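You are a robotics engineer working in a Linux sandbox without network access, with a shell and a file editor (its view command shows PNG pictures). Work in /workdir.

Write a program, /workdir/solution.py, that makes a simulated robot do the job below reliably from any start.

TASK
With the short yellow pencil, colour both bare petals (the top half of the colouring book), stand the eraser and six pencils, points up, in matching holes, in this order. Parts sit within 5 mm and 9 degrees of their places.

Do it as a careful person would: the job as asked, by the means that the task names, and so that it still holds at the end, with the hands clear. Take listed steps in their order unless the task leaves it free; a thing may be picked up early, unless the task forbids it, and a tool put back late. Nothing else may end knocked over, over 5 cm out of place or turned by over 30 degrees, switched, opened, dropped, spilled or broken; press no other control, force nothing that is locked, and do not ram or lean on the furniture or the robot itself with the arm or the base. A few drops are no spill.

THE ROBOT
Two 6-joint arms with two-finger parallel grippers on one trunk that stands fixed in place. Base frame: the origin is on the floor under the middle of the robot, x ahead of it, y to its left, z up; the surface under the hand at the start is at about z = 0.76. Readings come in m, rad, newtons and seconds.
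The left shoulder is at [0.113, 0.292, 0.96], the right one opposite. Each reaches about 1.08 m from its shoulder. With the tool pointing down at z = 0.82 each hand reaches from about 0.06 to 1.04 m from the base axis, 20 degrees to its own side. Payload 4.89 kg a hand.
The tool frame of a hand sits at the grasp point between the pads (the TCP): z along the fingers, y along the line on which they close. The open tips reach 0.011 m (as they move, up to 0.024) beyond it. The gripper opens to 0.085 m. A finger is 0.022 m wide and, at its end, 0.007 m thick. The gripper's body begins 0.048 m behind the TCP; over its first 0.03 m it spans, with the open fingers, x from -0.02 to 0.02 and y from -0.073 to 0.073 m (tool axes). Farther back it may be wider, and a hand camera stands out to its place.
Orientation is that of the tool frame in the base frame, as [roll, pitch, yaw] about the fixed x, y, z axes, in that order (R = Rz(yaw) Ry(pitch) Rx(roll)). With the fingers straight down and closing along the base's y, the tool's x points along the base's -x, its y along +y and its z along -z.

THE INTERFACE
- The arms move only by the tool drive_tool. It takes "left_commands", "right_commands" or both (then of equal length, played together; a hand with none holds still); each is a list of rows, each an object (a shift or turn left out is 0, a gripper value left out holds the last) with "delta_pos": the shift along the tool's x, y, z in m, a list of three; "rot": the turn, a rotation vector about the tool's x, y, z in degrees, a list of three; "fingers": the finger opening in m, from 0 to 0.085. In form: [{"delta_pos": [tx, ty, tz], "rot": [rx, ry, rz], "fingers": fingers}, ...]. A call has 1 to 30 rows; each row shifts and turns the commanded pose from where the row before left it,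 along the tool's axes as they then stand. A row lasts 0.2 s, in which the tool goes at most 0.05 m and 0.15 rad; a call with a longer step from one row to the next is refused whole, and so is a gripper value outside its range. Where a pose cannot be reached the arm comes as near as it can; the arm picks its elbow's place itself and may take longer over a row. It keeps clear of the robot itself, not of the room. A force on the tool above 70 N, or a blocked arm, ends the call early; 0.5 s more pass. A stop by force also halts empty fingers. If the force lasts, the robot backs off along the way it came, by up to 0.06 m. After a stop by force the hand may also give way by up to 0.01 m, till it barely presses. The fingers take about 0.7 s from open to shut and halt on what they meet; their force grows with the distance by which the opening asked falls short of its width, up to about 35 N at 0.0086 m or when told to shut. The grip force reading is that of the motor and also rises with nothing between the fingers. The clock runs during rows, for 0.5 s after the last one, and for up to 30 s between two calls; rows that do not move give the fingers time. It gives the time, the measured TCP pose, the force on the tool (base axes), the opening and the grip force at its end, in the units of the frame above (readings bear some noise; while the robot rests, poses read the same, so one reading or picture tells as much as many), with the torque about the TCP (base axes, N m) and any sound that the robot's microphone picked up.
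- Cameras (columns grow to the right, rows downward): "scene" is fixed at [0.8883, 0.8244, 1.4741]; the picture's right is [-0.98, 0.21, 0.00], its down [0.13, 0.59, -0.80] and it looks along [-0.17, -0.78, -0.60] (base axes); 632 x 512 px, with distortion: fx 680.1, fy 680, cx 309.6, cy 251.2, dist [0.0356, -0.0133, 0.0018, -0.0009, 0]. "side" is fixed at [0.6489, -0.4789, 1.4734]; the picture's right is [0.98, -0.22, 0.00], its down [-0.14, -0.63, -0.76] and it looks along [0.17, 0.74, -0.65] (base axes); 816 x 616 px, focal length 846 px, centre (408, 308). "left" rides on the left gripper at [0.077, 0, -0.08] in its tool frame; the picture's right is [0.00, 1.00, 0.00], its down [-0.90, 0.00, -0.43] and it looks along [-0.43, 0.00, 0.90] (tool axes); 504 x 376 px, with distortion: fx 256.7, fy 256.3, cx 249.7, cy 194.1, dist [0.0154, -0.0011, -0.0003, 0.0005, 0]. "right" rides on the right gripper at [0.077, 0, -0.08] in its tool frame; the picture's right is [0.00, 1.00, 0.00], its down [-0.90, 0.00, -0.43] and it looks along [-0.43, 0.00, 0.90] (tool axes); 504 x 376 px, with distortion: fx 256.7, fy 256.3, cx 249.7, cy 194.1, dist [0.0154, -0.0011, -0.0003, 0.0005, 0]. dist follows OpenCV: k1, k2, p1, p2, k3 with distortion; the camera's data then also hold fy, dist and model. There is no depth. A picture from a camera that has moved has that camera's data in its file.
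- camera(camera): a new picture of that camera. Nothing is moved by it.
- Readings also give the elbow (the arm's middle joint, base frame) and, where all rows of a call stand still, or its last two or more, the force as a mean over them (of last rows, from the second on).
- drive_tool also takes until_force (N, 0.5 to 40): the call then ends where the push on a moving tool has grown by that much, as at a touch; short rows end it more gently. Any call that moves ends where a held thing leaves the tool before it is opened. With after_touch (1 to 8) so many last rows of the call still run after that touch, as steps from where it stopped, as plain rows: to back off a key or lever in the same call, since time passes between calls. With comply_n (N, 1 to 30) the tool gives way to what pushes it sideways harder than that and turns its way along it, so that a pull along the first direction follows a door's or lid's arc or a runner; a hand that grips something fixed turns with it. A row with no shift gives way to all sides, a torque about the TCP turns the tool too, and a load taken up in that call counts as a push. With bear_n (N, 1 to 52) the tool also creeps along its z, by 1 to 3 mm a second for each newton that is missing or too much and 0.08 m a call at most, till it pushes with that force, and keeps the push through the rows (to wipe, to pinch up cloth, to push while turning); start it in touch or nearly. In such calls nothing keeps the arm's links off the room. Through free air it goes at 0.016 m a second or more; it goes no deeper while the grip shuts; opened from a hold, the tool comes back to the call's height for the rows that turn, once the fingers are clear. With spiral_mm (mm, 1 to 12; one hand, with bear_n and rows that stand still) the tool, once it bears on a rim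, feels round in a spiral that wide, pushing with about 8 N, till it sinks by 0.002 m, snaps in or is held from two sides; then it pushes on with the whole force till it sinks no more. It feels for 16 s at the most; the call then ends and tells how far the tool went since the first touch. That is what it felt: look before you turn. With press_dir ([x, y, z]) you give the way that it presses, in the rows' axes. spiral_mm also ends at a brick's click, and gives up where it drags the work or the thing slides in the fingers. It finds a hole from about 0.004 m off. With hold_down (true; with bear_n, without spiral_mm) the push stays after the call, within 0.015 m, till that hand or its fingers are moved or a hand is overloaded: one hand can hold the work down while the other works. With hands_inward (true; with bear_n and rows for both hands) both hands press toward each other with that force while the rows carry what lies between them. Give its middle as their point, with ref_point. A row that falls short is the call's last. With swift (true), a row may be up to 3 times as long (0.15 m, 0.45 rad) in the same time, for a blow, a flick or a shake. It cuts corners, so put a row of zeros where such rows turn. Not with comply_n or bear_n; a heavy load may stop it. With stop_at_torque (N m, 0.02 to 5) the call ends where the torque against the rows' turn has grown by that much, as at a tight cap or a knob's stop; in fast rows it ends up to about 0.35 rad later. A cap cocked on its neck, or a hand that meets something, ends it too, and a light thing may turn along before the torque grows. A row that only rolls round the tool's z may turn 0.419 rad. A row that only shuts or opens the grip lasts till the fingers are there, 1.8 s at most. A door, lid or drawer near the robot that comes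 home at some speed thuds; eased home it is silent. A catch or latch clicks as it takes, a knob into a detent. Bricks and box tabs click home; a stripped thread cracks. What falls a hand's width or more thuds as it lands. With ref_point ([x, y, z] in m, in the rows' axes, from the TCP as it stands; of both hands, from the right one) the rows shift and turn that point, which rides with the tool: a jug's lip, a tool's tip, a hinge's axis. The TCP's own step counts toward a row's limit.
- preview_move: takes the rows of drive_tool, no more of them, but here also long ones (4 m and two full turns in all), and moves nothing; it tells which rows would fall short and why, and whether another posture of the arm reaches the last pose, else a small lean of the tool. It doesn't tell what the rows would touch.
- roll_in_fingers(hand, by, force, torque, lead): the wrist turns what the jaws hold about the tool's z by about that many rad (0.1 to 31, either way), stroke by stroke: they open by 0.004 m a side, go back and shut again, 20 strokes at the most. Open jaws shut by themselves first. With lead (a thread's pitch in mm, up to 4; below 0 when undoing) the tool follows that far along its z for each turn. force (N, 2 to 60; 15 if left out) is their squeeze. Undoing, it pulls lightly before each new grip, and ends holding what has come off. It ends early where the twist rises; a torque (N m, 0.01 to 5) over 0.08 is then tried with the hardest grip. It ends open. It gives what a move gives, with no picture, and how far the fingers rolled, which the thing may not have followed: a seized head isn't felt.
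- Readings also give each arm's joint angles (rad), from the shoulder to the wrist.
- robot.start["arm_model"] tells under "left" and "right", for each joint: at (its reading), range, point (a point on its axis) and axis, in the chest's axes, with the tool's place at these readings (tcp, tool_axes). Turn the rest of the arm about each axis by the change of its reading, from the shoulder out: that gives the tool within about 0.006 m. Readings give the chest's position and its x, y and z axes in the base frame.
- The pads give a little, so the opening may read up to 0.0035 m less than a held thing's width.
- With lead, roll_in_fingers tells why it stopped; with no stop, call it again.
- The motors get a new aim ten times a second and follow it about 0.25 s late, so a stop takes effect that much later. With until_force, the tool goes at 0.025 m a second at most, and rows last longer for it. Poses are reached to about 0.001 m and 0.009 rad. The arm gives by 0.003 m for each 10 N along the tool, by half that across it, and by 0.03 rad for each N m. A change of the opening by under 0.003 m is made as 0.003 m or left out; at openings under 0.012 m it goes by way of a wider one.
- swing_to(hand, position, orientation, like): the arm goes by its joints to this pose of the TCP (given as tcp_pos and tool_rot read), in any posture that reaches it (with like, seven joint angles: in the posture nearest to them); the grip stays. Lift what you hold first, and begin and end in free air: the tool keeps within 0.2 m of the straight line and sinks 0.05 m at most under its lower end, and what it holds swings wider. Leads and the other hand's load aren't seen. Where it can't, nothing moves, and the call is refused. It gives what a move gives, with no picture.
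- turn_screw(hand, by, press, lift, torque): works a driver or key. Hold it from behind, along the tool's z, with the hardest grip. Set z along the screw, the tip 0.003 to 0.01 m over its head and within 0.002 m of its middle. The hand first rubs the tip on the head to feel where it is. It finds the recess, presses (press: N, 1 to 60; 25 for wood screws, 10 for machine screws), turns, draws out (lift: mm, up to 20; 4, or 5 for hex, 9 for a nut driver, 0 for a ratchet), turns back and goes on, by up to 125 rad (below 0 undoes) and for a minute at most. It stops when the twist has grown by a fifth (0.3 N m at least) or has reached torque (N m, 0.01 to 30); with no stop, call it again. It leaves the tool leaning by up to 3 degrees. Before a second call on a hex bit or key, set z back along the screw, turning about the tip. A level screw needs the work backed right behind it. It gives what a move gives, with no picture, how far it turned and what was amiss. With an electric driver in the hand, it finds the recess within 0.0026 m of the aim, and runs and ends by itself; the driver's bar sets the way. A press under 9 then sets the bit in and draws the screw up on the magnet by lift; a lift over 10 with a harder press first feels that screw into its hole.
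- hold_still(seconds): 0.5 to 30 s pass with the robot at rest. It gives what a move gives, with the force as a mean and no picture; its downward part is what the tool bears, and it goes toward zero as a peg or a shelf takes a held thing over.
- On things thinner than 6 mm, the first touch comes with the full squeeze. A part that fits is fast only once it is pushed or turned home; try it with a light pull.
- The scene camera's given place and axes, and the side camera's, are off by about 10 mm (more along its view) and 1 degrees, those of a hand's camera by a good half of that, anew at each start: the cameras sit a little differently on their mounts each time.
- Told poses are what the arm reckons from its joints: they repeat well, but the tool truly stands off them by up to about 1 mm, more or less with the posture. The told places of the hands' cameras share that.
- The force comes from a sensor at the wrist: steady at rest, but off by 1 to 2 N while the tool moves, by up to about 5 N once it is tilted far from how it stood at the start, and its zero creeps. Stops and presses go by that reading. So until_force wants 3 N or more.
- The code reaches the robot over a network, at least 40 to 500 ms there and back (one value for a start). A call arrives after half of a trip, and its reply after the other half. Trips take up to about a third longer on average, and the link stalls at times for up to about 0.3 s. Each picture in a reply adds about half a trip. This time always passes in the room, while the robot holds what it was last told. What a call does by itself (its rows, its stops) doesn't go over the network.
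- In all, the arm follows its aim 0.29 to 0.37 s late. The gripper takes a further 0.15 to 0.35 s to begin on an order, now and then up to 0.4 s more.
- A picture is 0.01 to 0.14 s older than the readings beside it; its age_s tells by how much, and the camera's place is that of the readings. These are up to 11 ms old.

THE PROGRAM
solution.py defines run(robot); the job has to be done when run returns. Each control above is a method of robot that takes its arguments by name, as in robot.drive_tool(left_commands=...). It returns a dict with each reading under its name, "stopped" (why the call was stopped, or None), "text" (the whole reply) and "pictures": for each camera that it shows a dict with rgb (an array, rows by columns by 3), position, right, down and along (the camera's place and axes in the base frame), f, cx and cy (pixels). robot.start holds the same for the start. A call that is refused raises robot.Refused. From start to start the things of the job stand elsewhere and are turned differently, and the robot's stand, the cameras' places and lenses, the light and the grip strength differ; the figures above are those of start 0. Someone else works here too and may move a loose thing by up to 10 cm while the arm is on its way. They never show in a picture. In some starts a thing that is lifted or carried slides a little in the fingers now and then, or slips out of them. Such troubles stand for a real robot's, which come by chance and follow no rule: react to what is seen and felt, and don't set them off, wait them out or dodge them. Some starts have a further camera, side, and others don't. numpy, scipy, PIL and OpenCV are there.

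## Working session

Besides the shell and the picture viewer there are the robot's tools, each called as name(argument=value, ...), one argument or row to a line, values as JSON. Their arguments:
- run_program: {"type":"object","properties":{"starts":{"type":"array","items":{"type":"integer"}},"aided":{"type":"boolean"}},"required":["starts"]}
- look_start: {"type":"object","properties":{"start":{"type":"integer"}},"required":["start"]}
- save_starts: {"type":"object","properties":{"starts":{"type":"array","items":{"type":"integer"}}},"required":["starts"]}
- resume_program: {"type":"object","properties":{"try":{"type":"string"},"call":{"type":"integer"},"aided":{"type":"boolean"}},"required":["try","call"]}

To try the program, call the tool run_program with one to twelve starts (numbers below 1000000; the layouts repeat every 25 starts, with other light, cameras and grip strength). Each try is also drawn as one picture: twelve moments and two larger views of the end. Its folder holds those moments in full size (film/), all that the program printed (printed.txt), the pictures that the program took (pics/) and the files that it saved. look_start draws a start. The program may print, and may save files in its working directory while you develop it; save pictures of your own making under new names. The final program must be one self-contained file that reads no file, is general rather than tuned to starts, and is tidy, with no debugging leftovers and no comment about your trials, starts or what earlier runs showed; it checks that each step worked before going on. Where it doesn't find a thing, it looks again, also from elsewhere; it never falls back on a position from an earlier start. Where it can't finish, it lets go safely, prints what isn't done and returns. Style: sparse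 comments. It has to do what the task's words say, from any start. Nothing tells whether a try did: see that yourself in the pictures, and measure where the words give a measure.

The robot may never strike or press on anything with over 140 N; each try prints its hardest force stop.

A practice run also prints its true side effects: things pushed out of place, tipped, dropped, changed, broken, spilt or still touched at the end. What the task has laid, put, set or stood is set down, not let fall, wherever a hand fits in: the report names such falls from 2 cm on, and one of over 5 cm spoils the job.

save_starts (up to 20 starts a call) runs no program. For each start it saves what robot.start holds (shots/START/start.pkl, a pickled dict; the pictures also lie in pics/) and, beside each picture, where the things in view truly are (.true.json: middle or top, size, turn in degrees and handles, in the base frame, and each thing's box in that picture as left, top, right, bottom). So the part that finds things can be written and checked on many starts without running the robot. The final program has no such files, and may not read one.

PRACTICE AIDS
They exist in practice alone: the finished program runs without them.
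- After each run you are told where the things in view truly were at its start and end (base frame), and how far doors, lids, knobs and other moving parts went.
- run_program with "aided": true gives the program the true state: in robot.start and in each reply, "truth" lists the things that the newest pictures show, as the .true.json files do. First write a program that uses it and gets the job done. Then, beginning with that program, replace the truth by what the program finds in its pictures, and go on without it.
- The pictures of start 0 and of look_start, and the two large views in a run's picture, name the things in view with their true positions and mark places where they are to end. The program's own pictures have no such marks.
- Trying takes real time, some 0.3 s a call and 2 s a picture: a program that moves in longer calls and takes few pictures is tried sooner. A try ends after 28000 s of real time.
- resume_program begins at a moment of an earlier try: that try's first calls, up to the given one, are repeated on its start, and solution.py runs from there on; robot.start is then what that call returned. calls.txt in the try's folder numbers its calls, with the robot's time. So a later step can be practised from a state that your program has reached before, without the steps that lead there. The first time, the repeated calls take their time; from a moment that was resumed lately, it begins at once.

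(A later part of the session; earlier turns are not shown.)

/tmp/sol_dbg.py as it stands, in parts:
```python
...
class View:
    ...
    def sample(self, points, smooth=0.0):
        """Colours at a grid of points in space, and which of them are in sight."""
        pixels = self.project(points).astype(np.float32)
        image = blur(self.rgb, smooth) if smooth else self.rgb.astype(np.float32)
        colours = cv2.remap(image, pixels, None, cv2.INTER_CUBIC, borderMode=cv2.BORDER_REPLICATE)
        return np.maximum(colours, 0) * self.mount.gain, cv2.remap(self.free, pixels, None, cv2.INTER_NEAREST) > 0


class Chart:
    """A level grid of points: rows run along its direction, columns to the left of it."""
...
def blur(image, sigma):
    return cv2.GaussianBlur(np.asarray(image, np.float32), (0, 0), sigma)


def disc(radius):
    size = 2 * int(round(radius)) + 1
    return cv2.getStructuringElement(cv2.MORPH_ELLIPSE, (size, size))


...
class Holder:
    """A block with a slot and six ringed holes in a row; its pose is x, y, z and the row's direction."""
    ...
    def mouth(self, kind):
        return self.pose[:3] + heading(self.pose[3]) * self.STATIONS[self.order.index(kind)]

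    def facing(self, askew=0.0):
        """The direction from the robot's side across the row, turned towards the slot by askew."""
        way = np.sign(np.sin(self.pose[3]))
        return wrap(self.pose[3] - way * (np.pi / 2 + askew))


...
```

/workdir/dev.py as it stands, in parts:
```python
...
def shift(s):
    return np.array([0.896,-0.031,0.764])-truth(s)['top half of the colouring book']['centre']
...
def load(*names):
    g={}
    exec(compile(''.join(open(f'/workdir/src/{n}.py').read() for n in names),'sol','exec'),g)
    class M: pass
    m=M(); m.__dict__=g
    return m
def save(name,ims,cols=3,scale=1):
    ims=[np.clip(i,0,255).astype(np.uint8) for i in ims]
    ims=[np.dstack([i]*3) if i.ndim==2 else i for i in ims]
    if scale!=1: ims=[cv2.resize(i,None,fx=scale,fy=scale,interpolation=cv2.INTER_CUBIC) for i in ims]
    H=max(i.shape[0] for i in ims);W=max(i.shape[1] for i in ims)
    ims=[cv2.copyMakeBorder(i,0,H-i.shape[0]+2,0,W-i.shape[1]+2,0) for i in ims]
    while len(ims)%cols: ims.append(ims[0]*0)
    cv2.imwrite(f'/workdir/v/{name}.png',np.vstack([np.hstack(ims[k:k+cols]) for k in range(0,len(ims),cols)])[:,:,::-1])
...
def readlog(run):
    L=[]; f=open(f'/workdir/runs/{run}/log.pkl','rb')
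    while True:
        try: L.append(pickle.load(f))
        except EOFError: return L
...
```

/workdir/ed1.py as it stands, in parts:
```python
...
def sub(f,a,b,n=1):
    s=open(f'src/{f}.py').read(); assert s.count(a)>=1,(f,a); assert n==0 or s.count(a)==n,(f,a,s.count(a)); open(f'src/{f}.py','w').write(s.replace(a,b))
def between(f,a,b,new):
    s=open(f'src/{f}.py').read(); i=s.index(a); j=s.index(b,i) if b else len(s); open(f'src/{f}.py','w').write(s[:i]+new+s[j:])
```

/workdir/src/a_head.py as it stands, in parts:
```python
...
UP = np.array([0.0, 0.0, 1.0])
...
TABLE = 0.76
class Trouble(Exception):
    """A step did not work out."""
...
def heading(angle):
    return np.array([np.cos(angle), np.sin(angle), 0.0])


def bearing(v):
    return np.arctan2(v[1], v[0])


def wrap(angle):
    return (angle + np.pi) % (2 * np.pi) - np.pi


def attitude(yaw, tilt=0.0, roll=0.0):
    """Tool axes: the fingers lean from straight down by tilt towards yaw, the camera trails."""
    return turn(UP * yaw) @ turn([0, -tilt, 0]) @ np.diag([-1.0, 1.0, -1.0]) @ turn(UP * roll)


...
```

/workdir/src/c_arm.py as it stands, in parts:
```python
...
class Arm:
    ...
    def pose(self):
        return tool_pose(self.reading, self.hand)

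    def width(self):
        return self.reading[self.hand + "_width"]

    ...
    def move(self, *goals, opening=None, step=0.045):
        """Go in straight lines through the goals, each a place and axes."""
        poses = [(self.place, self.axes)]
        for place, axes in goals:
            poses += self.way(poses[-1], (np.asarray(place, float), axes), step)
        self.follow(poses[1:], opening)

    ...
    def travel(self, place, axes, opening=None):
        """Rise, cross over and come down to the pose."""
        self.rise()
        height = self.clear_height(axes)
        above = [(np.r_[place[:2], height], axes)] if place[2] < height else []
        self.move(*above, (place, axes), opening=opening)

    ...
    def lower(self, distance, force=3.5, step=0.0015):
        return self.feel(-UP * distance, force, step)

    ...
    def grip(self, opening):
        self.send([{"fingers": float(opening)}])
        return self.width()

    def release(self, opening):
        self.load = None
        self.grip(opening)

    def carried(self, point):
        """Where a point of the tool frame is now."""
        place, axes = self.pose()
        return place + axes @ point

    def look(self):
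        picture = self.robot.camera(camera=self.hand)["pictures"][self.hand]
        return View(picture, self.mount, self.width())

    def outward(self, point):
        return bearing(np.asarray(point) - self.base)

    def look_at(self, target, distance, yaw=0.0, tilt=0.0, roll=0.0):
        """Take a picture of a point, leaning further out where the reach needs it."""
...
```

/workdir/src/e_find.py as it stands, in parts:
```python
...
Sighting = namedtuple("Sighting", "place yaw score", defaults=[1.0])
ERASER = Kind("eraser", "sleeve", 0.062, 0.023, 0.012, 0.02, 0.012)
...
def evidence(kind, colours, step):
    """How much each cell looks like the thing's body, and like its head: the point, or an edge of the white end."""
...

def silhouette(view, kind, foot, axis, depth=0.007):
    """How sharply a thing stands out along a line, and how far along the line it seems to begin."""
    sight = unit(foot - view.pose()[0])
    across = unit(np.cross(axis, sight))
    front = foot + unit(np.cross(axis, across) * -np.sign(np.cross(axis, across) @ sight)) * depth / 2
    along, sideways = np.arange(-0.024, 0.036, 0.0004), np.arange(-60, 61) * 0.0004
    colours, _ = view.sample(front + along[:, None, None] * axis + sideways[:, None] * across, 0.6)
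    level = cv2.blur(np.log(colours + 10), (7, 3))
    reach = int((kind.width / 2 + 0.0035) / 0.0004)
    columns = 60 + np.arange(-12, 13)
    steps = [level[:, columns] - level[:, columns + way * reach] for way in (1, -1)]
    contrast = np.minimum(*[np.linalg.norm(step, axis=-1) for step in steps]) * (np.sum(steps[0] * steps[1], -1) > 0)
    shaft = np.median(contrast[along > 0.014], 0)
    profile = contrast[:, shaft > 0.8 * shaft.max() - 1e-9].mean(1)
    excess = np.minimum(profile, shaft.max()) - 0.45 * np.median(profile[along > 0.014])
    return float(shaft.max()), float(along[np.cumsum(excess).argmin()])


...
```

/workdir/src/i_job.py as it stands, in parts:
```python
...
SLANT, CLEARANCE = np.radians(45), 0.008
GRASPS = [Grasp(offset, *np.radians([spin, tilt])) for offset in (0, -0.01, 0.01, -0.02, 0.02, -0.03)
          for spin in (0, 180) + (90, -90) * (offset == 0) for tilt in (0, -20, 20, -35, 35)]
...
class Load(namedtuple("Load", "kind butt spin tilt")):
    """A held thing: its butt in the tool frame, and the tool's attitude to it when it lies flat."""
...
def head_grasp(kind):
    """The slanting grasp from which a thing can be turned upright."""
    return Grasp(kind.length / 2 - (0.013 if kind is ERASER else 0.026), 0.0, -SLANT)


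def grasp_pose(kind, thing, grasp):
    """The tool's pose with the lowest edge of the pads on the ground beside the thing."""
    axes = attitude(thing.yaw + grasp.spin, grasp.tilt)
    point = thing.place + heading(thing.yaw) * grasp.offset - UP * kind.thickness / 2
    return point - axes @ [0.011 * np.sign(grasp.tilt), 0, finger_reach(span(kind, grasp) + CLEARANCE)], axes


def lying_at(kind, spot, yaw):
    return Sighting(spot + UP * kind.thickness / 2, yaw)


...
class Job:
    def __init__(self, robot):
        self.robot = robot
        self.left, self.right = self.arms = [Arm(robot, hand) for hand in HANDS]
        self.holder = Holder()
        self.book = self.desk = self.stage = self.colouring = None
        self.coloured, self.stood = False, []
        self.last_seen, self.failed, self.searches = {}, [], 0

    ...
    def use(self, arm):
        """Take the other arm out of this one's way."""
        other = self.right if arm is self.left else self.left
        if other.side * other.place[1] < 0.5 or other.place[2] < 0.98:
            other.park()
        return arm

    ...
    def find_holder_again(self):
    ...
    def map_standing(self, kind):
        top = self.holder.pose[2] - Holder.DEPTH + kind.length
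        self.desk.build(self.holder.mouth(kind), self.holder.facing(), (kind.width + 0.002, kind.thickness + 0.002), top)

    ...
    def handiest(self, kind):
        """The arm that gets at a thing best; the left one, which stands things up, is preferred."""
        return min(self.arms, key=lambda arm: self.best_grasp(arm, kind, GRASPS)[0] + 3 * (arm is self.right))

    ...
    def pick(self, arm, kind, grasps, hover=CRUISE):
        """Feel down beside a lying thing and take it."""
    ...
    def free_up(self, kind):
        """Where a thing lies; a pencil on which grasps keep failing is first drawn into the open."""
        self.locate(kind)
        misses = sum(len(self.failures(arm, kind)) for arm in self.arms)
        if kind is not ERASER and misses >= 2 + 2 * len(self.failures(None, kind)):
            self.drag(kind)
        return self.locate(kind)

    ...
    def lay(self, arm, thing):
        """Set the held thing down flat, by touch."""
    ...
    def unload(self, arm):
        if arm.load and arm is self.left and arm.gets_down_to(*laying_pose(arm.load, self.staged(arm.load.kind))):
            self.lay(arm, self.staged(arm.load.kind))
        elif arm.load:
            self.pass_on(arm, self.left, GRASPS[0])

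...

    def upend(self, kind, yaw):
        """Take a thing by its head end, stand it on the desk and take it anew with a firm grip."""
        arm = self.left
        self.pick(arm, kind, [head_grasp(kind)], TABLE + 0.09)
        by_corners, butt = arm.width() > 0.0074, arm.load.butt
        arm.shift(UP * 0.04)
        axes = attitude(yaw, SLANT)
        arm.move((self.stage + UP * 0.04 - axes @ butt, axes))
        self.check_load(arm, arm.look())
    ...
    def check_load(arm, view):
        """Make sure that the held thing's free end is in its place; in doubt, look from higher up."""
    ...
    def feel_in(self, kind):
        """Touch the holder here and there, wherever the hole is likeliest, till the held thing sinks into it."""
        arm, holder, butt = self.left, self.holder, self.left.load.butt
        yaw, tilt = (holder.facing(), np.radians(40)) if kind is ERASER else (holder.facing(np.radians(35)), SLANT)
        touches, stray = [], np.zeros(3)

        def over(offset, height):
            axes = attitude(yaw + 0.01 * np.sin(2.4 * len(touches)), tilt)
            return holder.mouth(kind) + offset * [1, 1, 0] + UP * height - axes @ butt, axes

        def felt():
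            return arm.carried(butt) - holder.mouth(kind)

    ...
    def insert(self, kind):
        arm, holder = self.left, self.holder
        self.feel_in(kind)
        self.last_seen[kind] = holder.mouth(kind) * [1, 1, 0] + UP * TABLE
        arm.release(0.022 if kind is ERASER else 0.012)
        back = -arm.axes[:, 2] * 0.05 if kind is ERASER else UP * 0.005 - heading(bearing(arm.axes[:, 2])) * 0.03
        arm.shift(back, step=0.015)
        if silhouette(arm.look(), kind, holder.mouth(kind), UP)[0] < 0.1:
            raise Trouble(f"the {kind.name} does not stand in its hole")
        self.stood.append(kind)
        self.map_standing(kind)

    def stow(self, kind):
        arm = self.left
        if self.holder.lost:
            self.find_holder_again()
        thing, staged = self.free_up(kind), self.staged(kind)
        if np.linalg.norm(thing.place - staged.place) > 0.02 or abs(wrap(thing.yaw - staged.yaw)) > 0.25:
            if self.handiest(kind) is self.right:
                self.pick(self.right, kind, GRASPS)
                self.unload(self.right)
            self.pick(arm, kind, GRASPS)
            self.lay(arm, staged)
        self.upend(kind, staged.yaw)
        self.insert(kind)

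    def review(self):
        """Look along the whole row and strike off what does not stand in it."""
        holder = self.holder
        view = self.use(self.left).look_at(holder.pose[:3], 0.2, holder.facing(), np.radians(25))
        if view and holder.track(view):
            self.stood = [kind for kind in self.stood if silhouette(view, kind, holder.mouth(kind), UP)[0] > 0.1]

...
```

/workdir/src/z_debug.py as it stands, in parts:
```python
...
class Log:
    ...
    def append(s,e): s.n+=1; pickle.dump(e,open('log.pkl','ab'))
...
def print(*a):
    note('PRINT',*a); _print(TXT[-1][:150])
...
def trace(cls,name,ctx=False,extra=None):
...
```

```bash
cd /workdir && cat src/d_petal.py src/h_colour.py src/z_debug.py src/z_resume.py; cat mk.sh tr.sh dev.py; ls runs | tail -30
```

```text
# ---------------------------------------------------------------- the drawing

def yellowness(colours):
    """How much blue is missing, whatever the brightness."""
    level = np.log(np.maximum(colours, 0) + 6)
    return np.minimum(level[..., 0], level[..., 1] + 0.05) - level[..., 2]


def outlined_fields(colours, seen, step):
    """Label the fields between the printed lines."""
    grey = blur(colours[..., :2].mean(-1), 0.0002 / step)
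    ink = 1 - grey / np.maximum(cv2.morphologyEx(grey, cv2.MORPH_CLOSE, disc(0.0017 / step)), 1)
    strong = np.percentile(ink[seen], 97)
    cores = cv2.erode(((ink < 0.3 * strong) & seen).astype(np.uint8), disc(0.0004 / step))
    labels, _ = ndimage.label(cores)
    distance, nearest = ndimage.distance_transform_edt(labels == 0, return_indices=True)
    return labels[tuple(nearest)] * (distance < 0.002 / step), labels


def bare_petals(colours, seen, step):
    """Masks of the uncoloured fields that belong to the yellow flower head."""
    fields, cores = outlined_fields(colours, seen, step)
    index = np.arange(1, fields.max() + 1)
    tint = np.array(ndimage.median(yellowness(colours), cores, index))
    area = np.bincount(fields.ravel())[1:] * step ** 2
    petal_sized = (area > 12e-6) & (area < 200e-6)
    if petal_sized.sum() < 6:
        return []
    yellow = np.median(np.sort(tint[petal_sized])[-6:])
    paper = np.percentile(yellowness(colours)[seen], 15)
    coloured = petal_sized & (tint > paper + 0.55 * (yellow - paper))
    head = np.isin(fields, index[coloured])
    found = []
    for label in index[petal_sized & ~coloured]:
        field = fields == label
        border = cv2.dilate(field.astype(np.uint8), disc(0.0008 / step)).astype(bool) & ~field
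        room = depth_inside(cores == label).max() * step
        if room > 0.0012 and head[border].mean() > 0.15 and seen[border].all():
            found.append((room, field))
    return [field for _, field in sorted(found, key=lambda entry: -entry[0])[:2]]


def mark_evidence(trail, fresh, blank, chart, reach):
    """Log odds for each shift, in cells, between the point's reckoned trail and the fresh marks on blank paper."""
    rubbed = np.zeros(chart.shape, np.float32)
    for start, end in zip(trail, trail[1:]):
        np.add.at(rubbed, tuple(np.int32(np.linspace(start, end, 12).round()).T), np.linalg.norm(end - start) / 12)
    expected = 1 - np.exp(-blur(rubbed, 0.0006 / chart.step) / 0.15)[reach:-reach, reach:-reach]
    found = cv2.matchTemplate(np.float32(blank * fresh), expected, cv2.TM_CCORR)
    possible = cv2.matchTemplate(np.float32(blank ** 2), expected ** 2, cv2.TM_CCORR)
    strength = np.clip(found / (possible + 0.001), 0.15, 1.5)
    return strength * (2 * found - strength * possible) / 8


class Colouring:
    """Fills the bare petals with the pencil in a hand, and checks the marks between the strokes."""

    LEAN, LOOK_LEAN = np.radians(42), np.radians(20)
    PRESS, MARGIN, REACH = 2.0, 0.0007, 35
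    SHIFTS = Chart(np.zeros(3), (0.014, 0.014), 0.0002).points

    def __init__(self, arm, flower):
        self.arm, self.middle = arm, flower
        self.chart = Chart(flower, (0.07, 0.07), 0.0002)
        self.yaw = arm.outward(flower) - np.radians(15)
        self.petals = self.outlines = self.paper = self.odds = None
        self.tip, self.leeway = np.zeros(3), 0.0016

    def pose(self, point, lean=LEAN):
        axes = attitude(self.yaw, lean)
        return point - axes @ self.tip, axes

    def look(self):
        """How far each cell of the chart is yellow, from 0 to 1."""
        above = self.middle + UP * 0.022
        self.arm.move(self.pose(above), self.pose(above, self.LOOK_LEAN))
        view = self.arm.look()
        colours, seen = view.sample(self.chart.points)
        if self.petals is None:
            petals = bare_petals(colours, seen, self.chart.step)
            if len(petals) < 2:
                raise Trouble("the bare petals are not in sight")
            self.petals, self.outlines = petals, self.ink(colours)
            self.paper = np.median(yellowness(colours)[depth_inside(petals[0]) > 5])
            self.middle = self.chart.points[petals[0] | petals[1]].mean(0)
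        else:
            self.follow_page(colours)
            colours, seen = view.sample(self.chart.points)
        return ramp(blur(yellowness(colours), 1), self.paper + 0.1, self.paper + 0.6)

    @staticmethod
    def ink(colours):
        level = np.log(colours[..., 0] + 10)
        return blur(level, 1.5) - blur(level, 6)

    def follow_page(self, colours):
        """Shift the chart along with the printed lines."""
        rim = 70
        score = cv2.matchTemplate(self.ink(colours), self.outlines[rim:-rim, rim:-rim], cv2.TM_CCOEFF_NORMED)
        if score.max() < 0.4:
            raise Trouble("the flower is not where it was")
        shift = self.chart.place(np.subtract(np.unravel_index(score.argmax(), score.shape), rim)) - self.chart.origin
        self.chart.shift(shift)
        self.middle = self.middle + shift

    def set_down(self, point):
        """Bring the point onto the page by touch; gives the force reading without a load."""
        arm = self.arm
        arm.move(self.pose(point + UP * 0.009))
        arm.send([{}] * 2)
        rest = arm.force()[2]
        if not arm.lower(0.018, force=3, step=0.0008):
            raise Trouble("the point did not meet the page")
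        error = point[2] - arm.carried(self.tip)[2]
        if abs(error) > self.leeway:
            self.leeway += 0.0004
            raise Trouble("the pencil has shifted in the fingers")
        self.tip = self.tip + arm.axes.T @ UP * error
        return rest

    def draw(self, targets):
        """Rub the point over the targets under a light push, always on to the nearest; gives its trail."""
        arm = self.arm
        rest = self.set_down(targets[np.linalg.norm(targets - targets.mean(0), axis=1).argmin()])
        trail, lag, depth = [arm.carried(self.tip)], 0.0, 0.0004
        while len(targets):
            nearest = np.linalg.norm(targets - trail[-1], axis=1).argmin()
            aim, targets = targets[nearest] + 0.5 * lag, np.delete(targets, nearest, 0)
            arm.move(self.pose(aim - UP * depth), step=0.0013)
            trail.append(arm.carried(self.tip))
            lag = (aim - trail[-1]) * [1, 1, 0]
            depth += np.clip(0.0001 * (self.PRESS + rest - arm.force()[2]), -0.0004, 0.0002)
        arm.shift(UP * 0.009)
        return np.array(trail)

    def correct_tip(self, trail, before, after):
        """Weigh the new marks in with what is known about where the point really is."""
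        blank = (1 - before) * (self.outlines > -0.04)
        evidence = mark_evidence(trail, after - before, blank, self.chart, self.REACH)
        odds = (blur(self.odds, 1) + 1e-8) * np.exp(evidence - evidence.max())
        best = np.subtract(np.unravel_index(blur(odds, 1).argmax(), odds.shape), self.REACH)
        self.odds = np.roll(odds / odds.sum(), -best, (0, 1))
        self.tip = self.tip + attitude(self.yaw, self.LEAN).T @ (best * self.chart.step @ self.chart.axes)

    def doubt(self):
        return np.sqrt(np.sum(self.odds * np.sum(self.SHIFTS ** 2, -1)))

    def gaps(self, petal, painted):
        """The cells of a petal that are still white, and their share of it."""
        inner = depth_inside(petal) * self.chart.step > self.MARGIN
        bare = inner & (painted < 0.5)
        return bare, bare.sum() / inner.sum()

    def plan(self, petal, bare):
        """Targets in the white part of a petal; the less sure the aim, the further from the outline."""
        depth = depth_inside(petal) * self.chart.step
        margin = min(self.MARGIN + 1.3 * max(self.doubt() - 0.0005, 0), depth[bare].max() - 0.0009)
        free, targets = np.uint8(bare & (depth > margin)), []
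        while free.any():
            cell = np.unravel_index(np.where(free, depth, 1).argmin(), depth.shape)
            cv2.circle(free, (int(cell[1]), int(cell[0])), 3, 0, -1)
            targets.append(cell)
        return self.chart.place(targets)

    def fill(self, tip):
        # a new grip leaves the sideways error as it was, since the jaws centre the pencil
        self.tip = tip + [0, np.clip(self.tip[1], -0.0015, 0.0015), 0]
        self.odds = np.exp(-np.linalg.norm(self.SHIFTS, axis=-1) / 0.0007)
        self.odds /= self.odds.sum()
        self.arm.travel(*self.pose(self.middle + UP * 0.04))
        painted, white = self.look(), []
        while True:
            gaps = [(*self.gaps(petal, painted), petal) for petal in self.petals]
            bare, share, petal = max(gaps, key=lambda gap: gap[1])
            white.append(sum(gap[1] for gap in gaps))
            if share < 0.01 + 0.005 * len(white) or len(white) > 2 and white[-1] > white[-3] - 0.02:
                break
            trail = self.chart.cell(self.draw(self.plan(petal, bare)))
            before, painted = painted, self.look()
            self.correct_tip(trail, before, painted)
        if share > 0.08:
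            raise Trouble("the petals still show white")


import pickle, sys, functools
np.set_printoptions(precision=4,suppress=True,linewidth=170)
class Log:
    n=0
    def append(s,e): s.n+=1; pickle.dump(e,open('log.pkl','ab'))
    def __len__(s): return s.n
LOG=Log(); TXT=[]; CTX=[]; JOB=[None]; LAST={}
def note(*a):
    t=max(x.reading['time'] for x in JOB[0].arms)
    TXT.append('t%.0f '%t+'  '*len(CTX)+' '.join(str(x) for x in a)); open('trace.txt','a').write(TXT[-1]+'\n')
_print=print
def print(*a):
    note('PRINT',*a); _print(TXT[-1][:150])
def nm(a):
    if isinstance(a,Kind): return a.tint
    if isinstance(a,Arm): return a.hand
    if isinstance(a,(float,np.floating)): return '%.4f'%a
    if isinstance(a,Grasp): return 'G(%.3f,%.0f,%.0f)'%(a.offset,np.degrees(a.spin),np.degrees(a.tilt))
    if isinstance(a,np.ndarray): return str(a) if a.size<7 else '#'
    if isinstance(a,tuple): return '('+','.join(nm(x) for x in a)+')'
    if isinstance(a,(bool,np.bool_,int,str)) or a is None: return str(a)
    return '.'
def trace(cls,name,ctx=False,extra=None):
    f=cls[name] if isinstance(cls,dict) else getattr(cls,name)
    @functools.wraps(f)
    def g(*a,**k):
        if ctx: note('>',name,*[nm(x) for x in a[1:]]); CTX.append(name+' '+' '.join(nm(x) for x in a[1:] if isinstance(x,Kind)))
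        try: r=f(*a,**k)
        finally:
            if ctx: CTX.pop()
        if not ctx: note(name,*[nm(x) for x in a if nm(x)!='.'],'->',nm(r),extra(*a) if extra else '')
        return r
    if isinstance(cls,dict): cls[name]=g
    else: setattr(cls,name,g)
def st(a,*_): return 'at %s F%s w%.4f'%(a.pose()[0],a.force(),a.width())+(' butt %s'%a.carried(a.load.butt) if a.load else '')+(' PROBE %s'%np.round(1000*(a.carried(a.load.butt)-JOB[0].holder.mouth(a.load.kind)),1) if a.load and CTX and CTX[-1].startswith('insert') else '')
for n in 'drag survey pick lay upend insert hold_book colour find_holder_again take_stock review measure_holder'.split(): trace(Job,n,True)
for n in 'best_grasp find_flower find_book choose_stage'.split(): trace(Job,n)
for n in ('feel','grip'): trace(Arm,n,extra=st)
trace(Desk,'spot',extra=lambda d,k,*_:nm(tuple(d.lying[k])) if k in d.lying else '')
trace(globals(),'silhouette'); trace(globals(),'measure_mount',extra=lambda v,m:(len(v),v[0].mount.error))
trace(Colouring,'draw',True); trace(Holder,'track',extra=lambda h,v:(h.pose,round(h.refine([v]),2),np.diag(h.ring_colours([v])).round(1))); trace(Colouring,'correct_tip',extra=lambda c,t,*_:(c.tip,round(c.doubt()*1000,2),len(t),LOG.append(('trail',t)))[:3])
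_cl=Colouring.look
def cl(self):
    r=_cl(self); note('gaps',[round(float(self.gaps(p,r)[1]),3) for p in self.petals],self.tip); LOG.append(('painted',np.uint8(r*255),self.petals,self.chart.origin.copy())); return r
Colouring.look=cl
_send=Arm.send
def send(self,rows,**o):
    try: return _send(self,rows,**o)
    finally:
        s=self.reading['stopped']
        if s and ("on the row's line" not in s or int(s.split('row ')[1].split()[0])>len(rows)): note('STOP',len(rows),s[:70],st(self))
        if 'spiral_mm' in o: note([l for l in self.reading['text'].split('\n') if 'first touch' in l])
        if CTX and CTX[-1].startswith('draw'): note('F',self.force(),'z %.4f w %.4f'%(self.pose()[0][2],self.width()))
        if 'sound' in self.reading['text']: note([l for l in self.reading['text'].split('\n') if 'sound' in l])
Arm.send=send
def look(self):
    q=self.robot.camera(camera=self.hand); p=q['pictures'][self.hand]
    LOG.append(('view',self.hand,'/'.join(CTX),p,self.width(),q.get('truth'),self.load and tuple([self.load.kind.tint,*self.load[1:]]),self.reading['time']))
    names=[c.split()[-1].replace('sleeve','eraser') for c in CTX if len(c.split())>1]
    for t in q.get('truth') or []:
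        if names and names[-1] in t['name'] and (t['name'].endswith('pencil') or 'eraser' in t['name']): note('TRUE',t['centre'],'yaw',t['yaw'],'tilt',t['tilt'],t['foot_top_z'],'view',len(LOG)-1)
    return View(p,self.mount,self.width())
Arm.look=look
def run(robot):
    job=JOB[0]=Job(robot)
    try: job.run()
    finally:
        d=job.desk
        pickle.dump(dict(start=robot.start,mounts={a.hand:(a.mount.error,a.mount.gain) for a in job.arms},desk=d and dict(origin=d.chart.origin,relief=d.relief,lids=d.lids,clutter=d.clutter,book=d.book)),open('end.pkl','wb'))
def run(robot):
    st = pickle.load(open('/workdir/runs/023_start56/end.pkl','rb'))['start']
    class R:
        start = st; Refused = robot.Refused; drive_tool = staticmethod(robot.drive_tool); camera = staticmethod(robot.camera)
    job = JOB[0] = Job(R)
    for a in job.arms: a.reading = robot.start; a.place, a.axes = a.pose()
    job.coloured = True
    job.clear_hands(); job.survey(); pass
    def truth(kind):
        v=job.left.look_at(job.last_seen[kind],0.27,job.left.outward(job.last_seen[kind]))
        for t in robot.camera(camera='left')['truth']:
            if kind.name in t['name']: return t['centre'],t['yaw'],t['tilt']
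    def endwise(kind):
        job.pick(job.left,kind,[g for g in GRASPS if span(kind,g)>kind.width]); job.lay(job.left,job.staged(kind))
    kind=ERASER; job.attempt(12,lambda: job.pick(job.handiest(job.locate(kind) and kind),kind,GRASPS)); job.clear_hands()
    for tilt in (0,20,35):
        job.use(job.left); job.locate(kind); a=truth(kind)
        ok=job.succeeds(job.pick,job.left,kind,[g for g in GRASPS if span(kind,g)>kind.width and abs(g.tilt-np.radians(tilt))<0.01]); job.clear_hands(); job.use(job.left); job.locate(kind)
        _print(kind.name,ok,a,truth(kind),job.desk.lying[kind])
    job.attempt(3,job.stow,ERASER); job.left.park()
#!/bin/bash
cd /workdir/src; cat $(for n in "$@"; do echo $n.py; done) > ../solution.py; python -m py_compile ../solution.py
#!/bin/bash
awk -v a=$2 -v b=$3 '{t=substr($1,2)+0} t>=a&&t<=b' runs/$1/trace.txt | grep -v " F \[" | sed -E 's/ +/ /g; s/# # //; s/\[ /[/g; s/ \]/]/g' | cut -c1-${4:-150}
import numpy as np, cv2, pickle, json, glob
from scipy.spatial.transform import Rotation as Rot
np.set_printoptions(precision=4,suppress=True,linewidth=160)
class Cam:
    def __init__(s,p,shift=(0,0,0)):
        s.C=np.array(p['position'])+shift; s.R=np.array([p['right'],p['down'],p['along']]).T
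        s.K=np.array([[p['f'],0,p['cx']],[0,p.get('fy',p['f']),p['cy']],[0,0,1.]]); s.d=np.array(p.get('dist',np.zeros(5)),float); s.rgb=p.get('rgb')
    def ray(s,uv):
        n=cv2.undistortPoints(np.array(uv,float).reshape(-1,1,2),s.K,s.d).reshape(-1,2)
        d=np.c_[n,np.ones(len(n))]@s.R.T
        return (d/np.linalg.norm(d,axis=1,keepdims=True)).squeeze()
    def proj(s,P):
        q=(np.array(P,float).reshape(-1,3)-s.C)@s.R
        return cv2.projectPoints(q,np.zeros(3),np.zeros(3),s.K,s.d)[0].reshape(-1,2)
    def at(s,uv,z):
        d=s.ray(uv); return s.C+d*((z-s.C[2])/d[...,2])[...,None]
def tri(obs):
    A=np.zeros((3,3));b=np.zeros(3)
    for c,uv in obs:
        d=c.ray(uv);M=np.eye(3)-np.outer(d,d);A+=M;b+=M@c.C
    P=np.linalg.solve(A,b)
    return P,[np.round(np.linalg.norm(c.proj(P)[0]-uv),1) for c,uv in obs]
def truth(s):
    T={}
    for f in glob.glob(f'shots/{s%25}/pics/*.true.json'):
        for t in json.load(open(f))['things']: T[t['name']]=t
    return T
def shift(s):
    return np.array([0.896,-0.031,0.764])-truth(s)['top half of the colouring book']['centre']
def shot(s,c,desk=True):
    return Cam(pickle.load(open(f'shots/{s}/start.pkl','rb'))['pictures'][c],shift(s) if desk else (0,0,0))
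def load(*names):
    g={}
    exec(compile(''.join(open(f'/workdir/src/{n}.py').read() for n in names),'sol','exec'),g)
    class M: pass
    m=M(); m.__dict__=g
    return m
def save(name,ims,cols=3,scale=1):
    ims=[np.clip(i,0,255).astype(np.uint8) for i in ims]
    ims=[np.dstack([i]*3) if i.ndim==2 else i for i in ims]
    if scale!=1: ims=[cv2.resize(i,None,fx=scale,fy=scale,interpolation=cv2.INTER_CUBIC) for i in ims]
    H=max(i.shape[0] for i in ims);W=max(i.shape[1] for i in ims)
    ims=[cv2.copyMakeBorder(i,0,H-i.shape[0]+2,0,W-i.shape[1]+2,0) for i in ims]
    while len(ims)%cols: ims.append(ims[0]*0)
    cv2.imwrite(f'/workdir/v/{name}.png',np.vstack([np.hstack(ims[k:k+cols]) for k in range(0,len(ims),cols)])[:,:,::-1])
def survey(m,run):
    """-> truth, list of (hand,tag,view) with calibrated mounts"""
    import os
    st,L=pickle.load(open(f'/workdir/runs/{run}/log.pkl','rb'))
    mo={h:m.Mount(st,h) for h in m.HANDS}
    for l in open(f'/workdir/runs/{run}/printed.txt'):
        if ' miss ' in l: mo[l.split()[0]].error=np.array(l.split('[')[1].split(']')[0].split(),float); mo[l.split()[0]].measured=True
    T={t['name']:t for t in st['truth']}
    for h,tag,q,w in L:
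        for t in q['truth']: T.setdefault(t['name'],t)
    V=[(h,tag,m.View(q['pictures'][h],mo[h],w)) for h,tag,q,w in L]
    cf=f'/workdir/runs/{run}/cal.pkl'
    if not os.path.exists(cf):
        B=np.array(T['top half of the colouring book']['centre'])+[-0.03,0,0]
        for hand in mo: m.measure_mount([v for h,t,v in V if h==hand and t in('cal','scan','petal')],B)
        pickle.dump({h:mo[h].error for h in mo},open(cf,'wb'))
    for h,e in pickle.load(open(cf,'rb')).items(): mo[h].error=e
    for hand in mo: mo[hand].balance([v for h,t,v in V if h==hand and t in('cal','scan')])
    return T,V,st
RUNS=sorted(r.split('/')[-1] for r in glob.glob('/workdir/runs/01[45]_*'))
def readlog(run):
    L=[]; f=open(f'/workdir/runs/{run}/log.pkl','rb')
    while True:
        try: L.append(pickle.load(f))
        except EOFError: return L
import os
def rebuild(m,run):
    """Job after the survey, from a debug log."""
    if os.path.exists(f'/workdir/runs/{run}/end.pkl'): D=pickle.load(open(f'/workdir/runs/{run}/end.pkl','rb')); L=readlog(run)
    else: D=pickle.load(open(f'/workdir/runs/{run}/log.pkl','rb')); L=D['log']
    class R: start=D['start']; Refused=KeyError
    job=m.Job(R())
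    for a in job.arms: a.mount.error,a.mount.gain=D['mounts'][a.hand]; a.mount.measured=True; a.page=0.7647
    arms=dict(zip(m.HANDS,job.arms))
    job.view=lambda k: m.View(L[k][3],arms[L[k][1]].mount,L[k][4]); job.log=L
    job.views=[job.view(k) for k,e in enumerate(L) if e[0]=='view' and e[2].startswith('survey')]
    tr=open(f'/workdir/runs/{run}/trace.txt').read()
    job.book=np.array(tr.split('measure_mount [')[1].split(']')[0].split(),float)
    return job
def finish(m,job):
    middle=job.book+[-0.08,0.23,0]; h=job.holder
    h.locate(job.views[:-3],middle,m.Desk.SIZE); h.refine(job.views[-3:]); h.order=h.read_order(job.views[-3:]); h.lost=False
    job.desk=m.Desk(job.views,middle,0.7647,h); job.desk.build(h.pose[:3],h.pose[3],h.SIZE,h.pose[2])
    job.take_stock(job.views,[m.ERASER]); job.take_stock(job.views,sorted(m.PENCILS,key=lambda k:k.tint=='grey'))
    job.colouring=m.Colouring(job.right,job.find_flower(job.views))
ALL='a_head b_view c_arm e_find f_holder g_desk d_petal h_colour i_job'.split()
023_start64
023_start67
023_start68
023_start69
024_start56
025_start56
026_start56
027_start56
028_start56
029_start61
029_start65
029_start67
029_start71
029_start72
029_start77
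029_start79
029_start84
030_start56
031_start56
032_start56
033_start56
034_start56
035_start100
035_start101
035_start102
035_start103
035_start105
035_start56
035_start79
035_start84
```

```bash
cd /workdir && grep -n "slipped" runs/035_start56/trace.txt; t=$(grep "green pencil slipped" runs/035_start56/trace.txt | head -1 | awk '{print substr($1,2)}'); ./tr.sh 035_start56 $((t-40)) $((t+130)) 170 | head -80; grep -n "" runs/035_start56/calls.txt | head -3; ls runs/035_start56
```

```text
456:t833 PRINT stow: the green pencil slipped from the fingers
t800 feel left [-0. -0. -0.035] 3.5000 0.0020 -> True at [0.5181 0.0333 0.7834] F[0.4 0.4 -0.1] w0.0081 butt [0.477 0.0825 0.7629]
t801 grip left 0.0191 -> 0.0192 at [0.5181 0.0333 0.7834] F[0.5 0. -0.7] w0.0192
t802 > upend green -0.8707
t802 > pick left green . 0.8500
t802 best_grasp left green -> (2.7085,G(0.018,0,-45)) 
t806 spot green [-0.0146 0.0178 -0.1957] -> True ([0.5047 0.0501 0.7635],-0.8808,1.1288)
t806 spot green [-0.0143 0.0193 -0.1957] -> True ([0.5048 0.0499 0.7635],-0.8778,1.1638)
t810 feel left [-0. -0. -0.035] 3.5000 0.0050 -> False at [0.5231 0.0291 0.8148] F[2.6 0. -3.4] w0.0165
t815 feel left [-0. -0. -0.04] 3.5000 0.0017 -> True at [0.5234 0.0289 0.7841] F[2.4 -0.1 -2.] w0.0165
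t816 grip left 0 -> 0.0081 at [0.5234 0.0289 0.7841] F[2.5 -0.4 -3.1] w0.0081
t821 silhouette green [0.5038 0.0488 0.8002] [0.0016 -0.0021 1.] 0.0070 -> (1.5059,0.0000) 
t827 feel left [-0. -0. -0.025] 3 0.0010 -> True at [0.4909 0.0654 0.8306] F[1.5 -2.5 1.3] w0.0081 butt [0.5047 0.049 0.7591]
t828 grip left 0.0190 -> 0.0195 at [0.4909 0.0654 0.8305] F[1.2 -2.5 1.1] w0.0195
t832 grip left 0 -> 0.0069 at [0.5029 0.066 0.8332] F[-0.2 -2.4 1.6] w0.0069
t832 > insert green
t833 STOP 3 stopped in row 3 (left hand): the held thing left the tool; the comman at [0.5024 0.0657 0.9487] F[0. -1.7 1.4] w0.0000
t833 PRINT stow: the green pencil slipped from the fingers
t836 spot green [0.0892 -0.0738 -0.2434] -> True ([0.5206 0.0341 0.7635],-0.8148,0.8015)
t836 spot green [0.1074 -0.1054 -0.2399] -> True ([0.5208 0.034 0.7635],-0.8168,0.8158)
t836 choose_stage green -> [0.5044 0.0485 0.76] 
t836 best_grasp left green -> (0.0179,G(0.000,0,0)) 
t836 best_grasp right green -> (0.2320,G(0.000,180,0)) 
t836 > pick left green .
t836 best_grasp left green -> (0.0179,G(0.000,0,0)) 
t838 spot green [0.0559 -0.0579 -0.2107] -> False ([0.5208 0.034 0.7635],-0.8168,0.8158)
t838 PRINT stow: the green pencil was not there
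t839 spot green [0.0876 -0.0757 -0.2438] -> True ([0.5097 0.0464 0.7635],-0.7090,0.4741)
t839 spot green [0.0766 -0.0634 -0.2438] -> True ([0.5101 0.0464 0.7635],-0.7170,0.4823)
t839 choose_stage green -> [0.5044 0.0485 0.76] 
t839 > upend green -0.8707
t839 > pick left green . 0.8500
t839 best_grasp left green -> (2.6870,G(0.018,0,-45)) 
t842 spot green [-0.0161 0.0157 -0.1961] -> False ([0.5101 0.0464 0.7635],-0.7170,0.4823)
t842 PRINT stow: the green pencil was not there
t846 spot green [0.0868 -0.075 -0.2433] -> True ([0.5144 0.0425 0.7635],-0.7190,0.6060)
t846 spot green [0.0911 -0.0789 -0.2433] -> True ([0.5145 0.0426 0.7635],-0.7200,0.6162)
t846 choose_stage green -> [0.5044 0.0485 0.76] 
t846 > upend green -0.8707
t846 > pick left green . 0.8500
t846 best_grasp left green -> (8.1874,G(0.018,0,-45)) 
t848 spot green [-0.0166 0.016 -0.1956] -> False ([0.5145 0.0426 0.7635],-0.7200,0.6162)
t848 PRINT stow: the green pencil was not there
t852 spot green [0.0874 -0.0747 -0.2436] -> True ([0.5121 0.0442 0.7635],-0.7150,0.5377)
t852 spot green [0.0851 -0.0731 -0.2436] -> True ([0.5122 0.0441 0.7635],-0.7140,0.5458)
t852 > drag green
t856 grip left 0 -> 0.0000 at [0.5085 0.0474 0.9003] F[1. -0.1 -0.8] w0.0000
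t858 feel left [-0. -0. -0.0857] 3.5000 0.0050 -> True at [0.5087 0.0475 0.8709] F[1. 0. 1.3] w0.0000
t860 spot green [0.0875 -0.0757 -0.244] -> True ([0.5134 0.0437 0.7635],-0.7090,0.5784)
t860 spot green [0.0886 -0.0761 -0.244] -> True ([0.5134 0.0435 0.7635],-0.7050,0.5871)
t860 choose_stage green -> [0.5044 0.0485 0.76] 
t860 > upend green -0.8707
t860 > pick left green . 0.8500
t860 best_grasp left green -> (13.6852,G(0.018,0,-45)) 
t863 spot green [-0.0164 0.016 -0.1959] -> False ([0.5134 0.0435 0.7635],-0.7050,0.5871)
t863 PRINT stow: the green pencil was not there
t866 spot green [0.0879 -0.0753 -0.2441] -> True ([0.5129 0.0439 0.7635],-0.7130,0.5669)
t866 spot green [0.0875 -0.0749 -0.2441] -> True ([0.513 0.0438 0.7635],-0.7130,0.5784)
t866 choose_stage green -> [0.5044 0.0485 0.76] 
t866 > upend green -0.8707
t866 > pick left green . 0.8500
t866 best_grasp left green -> (19.1864,G(0.018,0,-45)) 
t869 spot green [-0.0161 0.0159 -0.196] -> False ([0.513 0.0438 0.7635],-0.7130,0.5784)
t869 PRINT stow: the green pencil was not there
t872 spot green [0.0878 -0.0759 -0.2433] -> True ([0.5137 0.0438 0.7635],-0.7210,0.5833)
t872 spot green [0.0884 -0.076 -0.2433] -> True ([0.5134 0.0438 0.7635],-0.7140,0.5934)
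t872 > drag green
t876 grip left 0 -> 0.0000 at [0.5096 0.0472 0.8994] F[0.1 -0.2 0.2] w0.0000
t878 feel left [-0. -0. -0.0857] 3.5000 0.0050 -> True at [0.5097 0.0472 0.8708] F[0.9 0. 0.6] w0.0000
t880 spot green [0.0879 -0.0747 -0.2441] -> True ([0.5133 0.0437 0.7635],-0.7040,0.5521)
t880 spot green [0.0878 -0.0747 -0.2441] -> True ([0.5134 0.044 0.7635],-0.7130,0.5629)
t880 choose_stage green -> [0.5044 0.0485 0.76] 
t880 > upend green -0.8707
t880 > pick left green . 0.8500
t880 best_grasp left green -> (24.6865,G(0.018,0,-45)) 
t883 spot green [-0.0165 0.0161 -0.1959] -> False ([0.5134 0.044 0.7635],-0.7130,0.5629)
t883 PRINT stow: the green pencil was not there
t886 spot green [0.0883 -0.0751 -0.244] -> True ([0.5134 0.0437 0.7635],-0.7080,0.5543)
t886 spot green [0.0884 -0.0754 -0.244] -> True ([0.5134 0.0436 0.7635],-0.7050,0.5666)
t886 choose_stage green -> [0.5044 0.0485 0.76] 
t886 > upend green -0.8707
1:1 2.4 s drive_tool
2:2 4.2 s drive_tool
3:3 4.3 s camera
calls.txt
end.pkl
film
film.png
log.pkl
pics
printed.txt
solution.py
trace.txt
```

```bash
cd /workdir && cat > t50.py <<'EOF'
from dev import *
L=readlog('035_start56')
ims=[]
for k,e in enumerate(L):
    if e[0]=='view' and 830<e[7]<850:
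        print(k,e[1],e[2],round(e[7],1)); ims.append(e[3]['rgb'])
save('a',ims[:6],3)
EOF
python t50.py; grep -n "" runs/035_start56/calls.txt | awk '$2>829 && $2<840' | head -20; ./tr.sh 035_start56 885 1400 130 | grep -E "PRINT|> (drag|insert|review)" | head -40
```

```text
71 left  836.1
72 left pick green 837.7
73 left  839.1
74 left upend green/pick green 841.7
75 left  845.8
76 left upend green/pick green 848.4
546:546 830.3 s drive_tool
547:547 831.9 s drive_tool
548:548 833.2 s drive_tool
549:549 836.1 s drive_tool
550:550 836.2 s camera
551:551 837.7 s drive_tool
552:552 837.8 s camera
553:553 839.1 s drive_tool
554:554 839.1 s camera
t889 PRINT stow: the green pencil was not there
t892 > drag green
t903 PRINT stow: the green pencil was not there
t910 PRINT stow: the green pencil was not there
t913 > drag green
t924 PRINT stow: the green pencil was not there
t930 PRINT stow: the green pencil was not there
t994 > insert red
t1081 > insert yellow
t1124 > review
t1188 > insert green
t1208 > review
t1218 PRINT Done.
```

View /workdir/v/a.png

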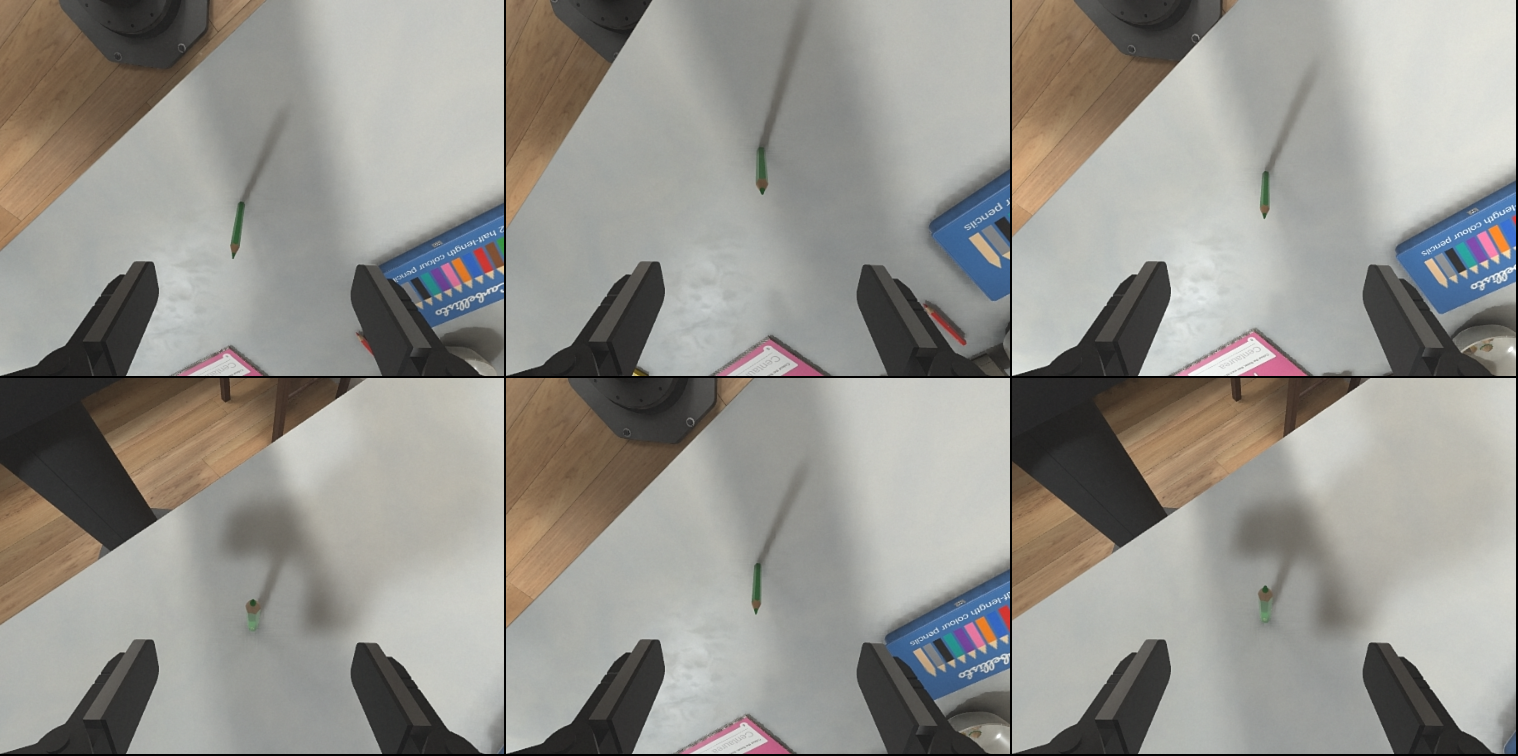

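```bash
cd /workdir && cp -r src src_035 && cat ed1.py && cat > ed60.py <<'EOF'
from ed1 import *
sub('e_find','''def silhouette(view''','''def find_upright(kind, views, foot, lowest):
    """The likeliest foot of an upright thing near a place, by how all views show it from some height up."""
    chart, ridges = Chart(foot, (0.2, 0.2), 0.001), []
    for view, height in product(views, np.linspace(lowest, kind.length - kind.head - 0.004, 4)):
        colours, seen = view.sample(chart.points + UP * height)
        body = blur(evidence(kind, colours, chart.step)[0] * seen, 1)
        ridges.append(cv2.morphologyEx(body, cv2.MORPH_TOPHAT, disc(kind.width / chart.step)))
    fit = blur(np.min(ridges, 0), 0.3 * kind.width / chart.step)
    return Sighting(chart.place(np.unravel_index(fit.argmax(), fit.shape)), 0.0, float(fit.max()))


def silhouette(view''')
sub('i_job','''def lying_at(''','''def upright_pose(kind, foot, yaw):
    """The tool's pose for a firm grip on a standing thing."""
    axes = attitude(yaw, upright_tilt(kind))
    if kind is ERASER:
        return foot + UP * 0.056 - axes @ [0, 0, 0.014], axes
    return foot + UP * (kind.length - 0.024) - axes @ [-0.0053, 0, 0.0188], axes


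def lying_at(''')
sub('i_job','''def grasp_pose(''','''def upright_tilt(kind):
    return np.radians(40) if kind is ERASER else SLANT


def grasp_pose(''')
sub('i_job','self.last_seen, self.failed, self.searches = {}, [], 0','self.last_seen, self.upended, self.failed, self.searches = {}, {}, [], 0')
between('i_job','    def upend(self, kind, yaw):','    @staticmethod\n    def check_load','''    def bring_to_stage(self, kind):
        arm, thing, staged = self.left, self.free_up(kind), self.staged(kind)
        if np.linalg.norm(thing.place - staged.place) > 0.02 or abs(wrap(thing.yaw - staged.yaw)) > 0.25:
            if self.handiest(kind) is self.right:
                self.pick(self.right, kind, GRASPS)
                self.unload(self.right)
            self.pick(arm, kind, GRASPS)
            self.lay(arm, staged)
        return staged

    def upend(self, kind, yaw):
        """Take a thing by its head end and stand it on the desk; gives its foot."""
        arm = self.left
        self.pick(arm, kind, [head_grasp(kind)], TABLE + 0.09)
        by_corners, butt = arm.width() > 0.0074, arm.load.butt
        self.upended[kind] = yaw - np.radians(90 if kind is ERASER else 30 * by_corners)
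        arm.shift(UP * 0.04)
        axes = attitude(yaw, SLANT)
        arm.move((self.stage + UP * 0.04 - axes @ butt, axes))
        self.check_load(arm, arm.look())
        arm.shift(-UP * 0.025, step=0.015)
        if not arm.lower(0.025, force=3, step=0.001):
            raise Trouble(f"the {kind.name} did not meet the desk")
        foot = arm.carried(butt)
        foot[2] = np.clip(foot[2], TABLE - 0.001, TABLE + 0.001)
        arm.release(kind.width + 0.011)
        if kind is ERASER:
            arm.shift(-heading(yaw) * 0.04 + UP * 0.03)
        return foot

    def take_upright(self, kind, foot):
        """Grip a standing thing by its flats, coming from behind unless it is between the fingers already."""
        arm, (place, axes) = self.left, upright_pose(kind, foot, self.upended[kind])
        if np.linalg.norm(arm.place - place) > 0.03:
            arm.travel(place - axes[:, 2] * 0.04, axes, 0.03)
        arm.move((place, axes), step=0.003)
        if not kind.thickness - 0.004 < arm.grip(0) < kind.thickness + 0.002:
            arm.grip(kind.width + 0.011)
            arm.shift(-heading(bearing(axes[:, 2])) * 0.03)
            raise Trouble(f"the {kind.name} did not stay upright")
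        arm.load = Load(kind, axes.T @ (foot - arm.pose()[0]) * [1, 0, 1], 0.0, -np.arcsin(-axes[2, 2]))

    def find_standing(self, kind):
        """The foot of a thing that was lost while upright and still stands, in its hole or on the desk."""
        if kind not in self.upended or kind in self.desk.lying or kind not in self.last_seen:
            return None
        arm, near, bottom = self.use(self.left), self.last_seen[kind], self.holder.mouth(kind) - UP * Holder.DEPTH
        views = [arm.look_at(near + UP * 0.04, 0.2, arm.outward(near) + side, 0.3) for side in (-0.7, 0.3)]
        if all(views):
            for place, lowest, leeway in ((bottom, Holder.DEPTH + 0.004, 0.004), (near, 0.008, 0.12)):
                thing = find_upright(kind, views, place, lowest)
                if thing.score > 0.15 and np.linalg.norm(thing.place - place) < leeway:
                    return thing.place
        return None

''')
sub('i_job','''        yaw, tilt = (holder.facing(), np.radians(40)) if kind is ERASER else (holder.facing(np.radians(35)), SLANT)
''','''        yaw, tilt = holder.facing(0.0 if kind is ERASER else np.radians(35)), upright_tilt(kind)
''')
sub('i_job','''            raise Trouble(f"the {kind.name} does not stand in its hole")
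        self.stood.append(kind)
        self.map_standing(kind)
''','''            raise Trouble(f"the {kind.name} does not stand in its hole")
''')
between('i_job','    def stow(self, kind):','    def review(self):','''    def stow(self, kind):
        if self.holder.lost:
            self.find_holder_again()
        foot = self.find_standing(kind)
        if foot is None:
            foot = self.upend(kind, self.bring_to_stage(kind).yaw)
        if foot[2] < TABLE + 0.005:
            self.take_upright(kind, foot)
            self.insert(kind)
        self.stood.append(kind)
        self.map_standing(kind)

''')
sub('z_debug',"lay upend insert","lay upend take_upright find_standing insert")
sub('z_debug',"trace(globals(),'silhouette');","trace(globals(),'silhouette'); trace(globals(),'find_upright');")
EOF
python ed60.py && sed -n '/def upend/,/def check_load/p' src/i_job.py | head -5; grep -n "" runs/035_start56/calls.txt | awk '$2>120 && $2<135' | head -5; grep -E "^t[0-9]+ > (colour|survey)" runs/035_start56/trace.txt;  grep -E "^t[0-9]+ > pick" runs/035_start56/trace.txt | head -4
```

```text
import re
def sub(f,a,b,n=1):
    s=open(f'src/{f}.py').read(); assert s.count(a)>=1,(f,a); assert n==0 or s.count(a)==n,(f,a,s.count(a)); open(f'src/{f}.py','w').write(s.replace(a,b))
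def between(f,a,b,new):
    s=open(f'src/{f}.py').read(); i=s.index(a); j=s.index(b,i) if b else len(s); open(f'src/{f}.py','w').write(s[:i]+new+s[j:])
    def upend(self, kind, yaw):
        """Take a thing by its head end and stand it on the desk; gives its foot."""
        arm = self.left
        self.pick(arm, kind, [head_grasp(kind)], TABLE + 0.09)
        by_corners, butt = arm.width() > 0.0074, arm.load.butt
73:73 122.5 s drive_tool
74:74 123.8 s drive_tool
75:75 125.0 s drive_tool
76:76 126.3 s drive_tool
77:77 129.0 s drive_tool
t0 > survey
t81 > colour
t423 > pick left sleeve .
t532 > pick left orange .
t610 > pick left grey .
t693 > pick left blue .
```

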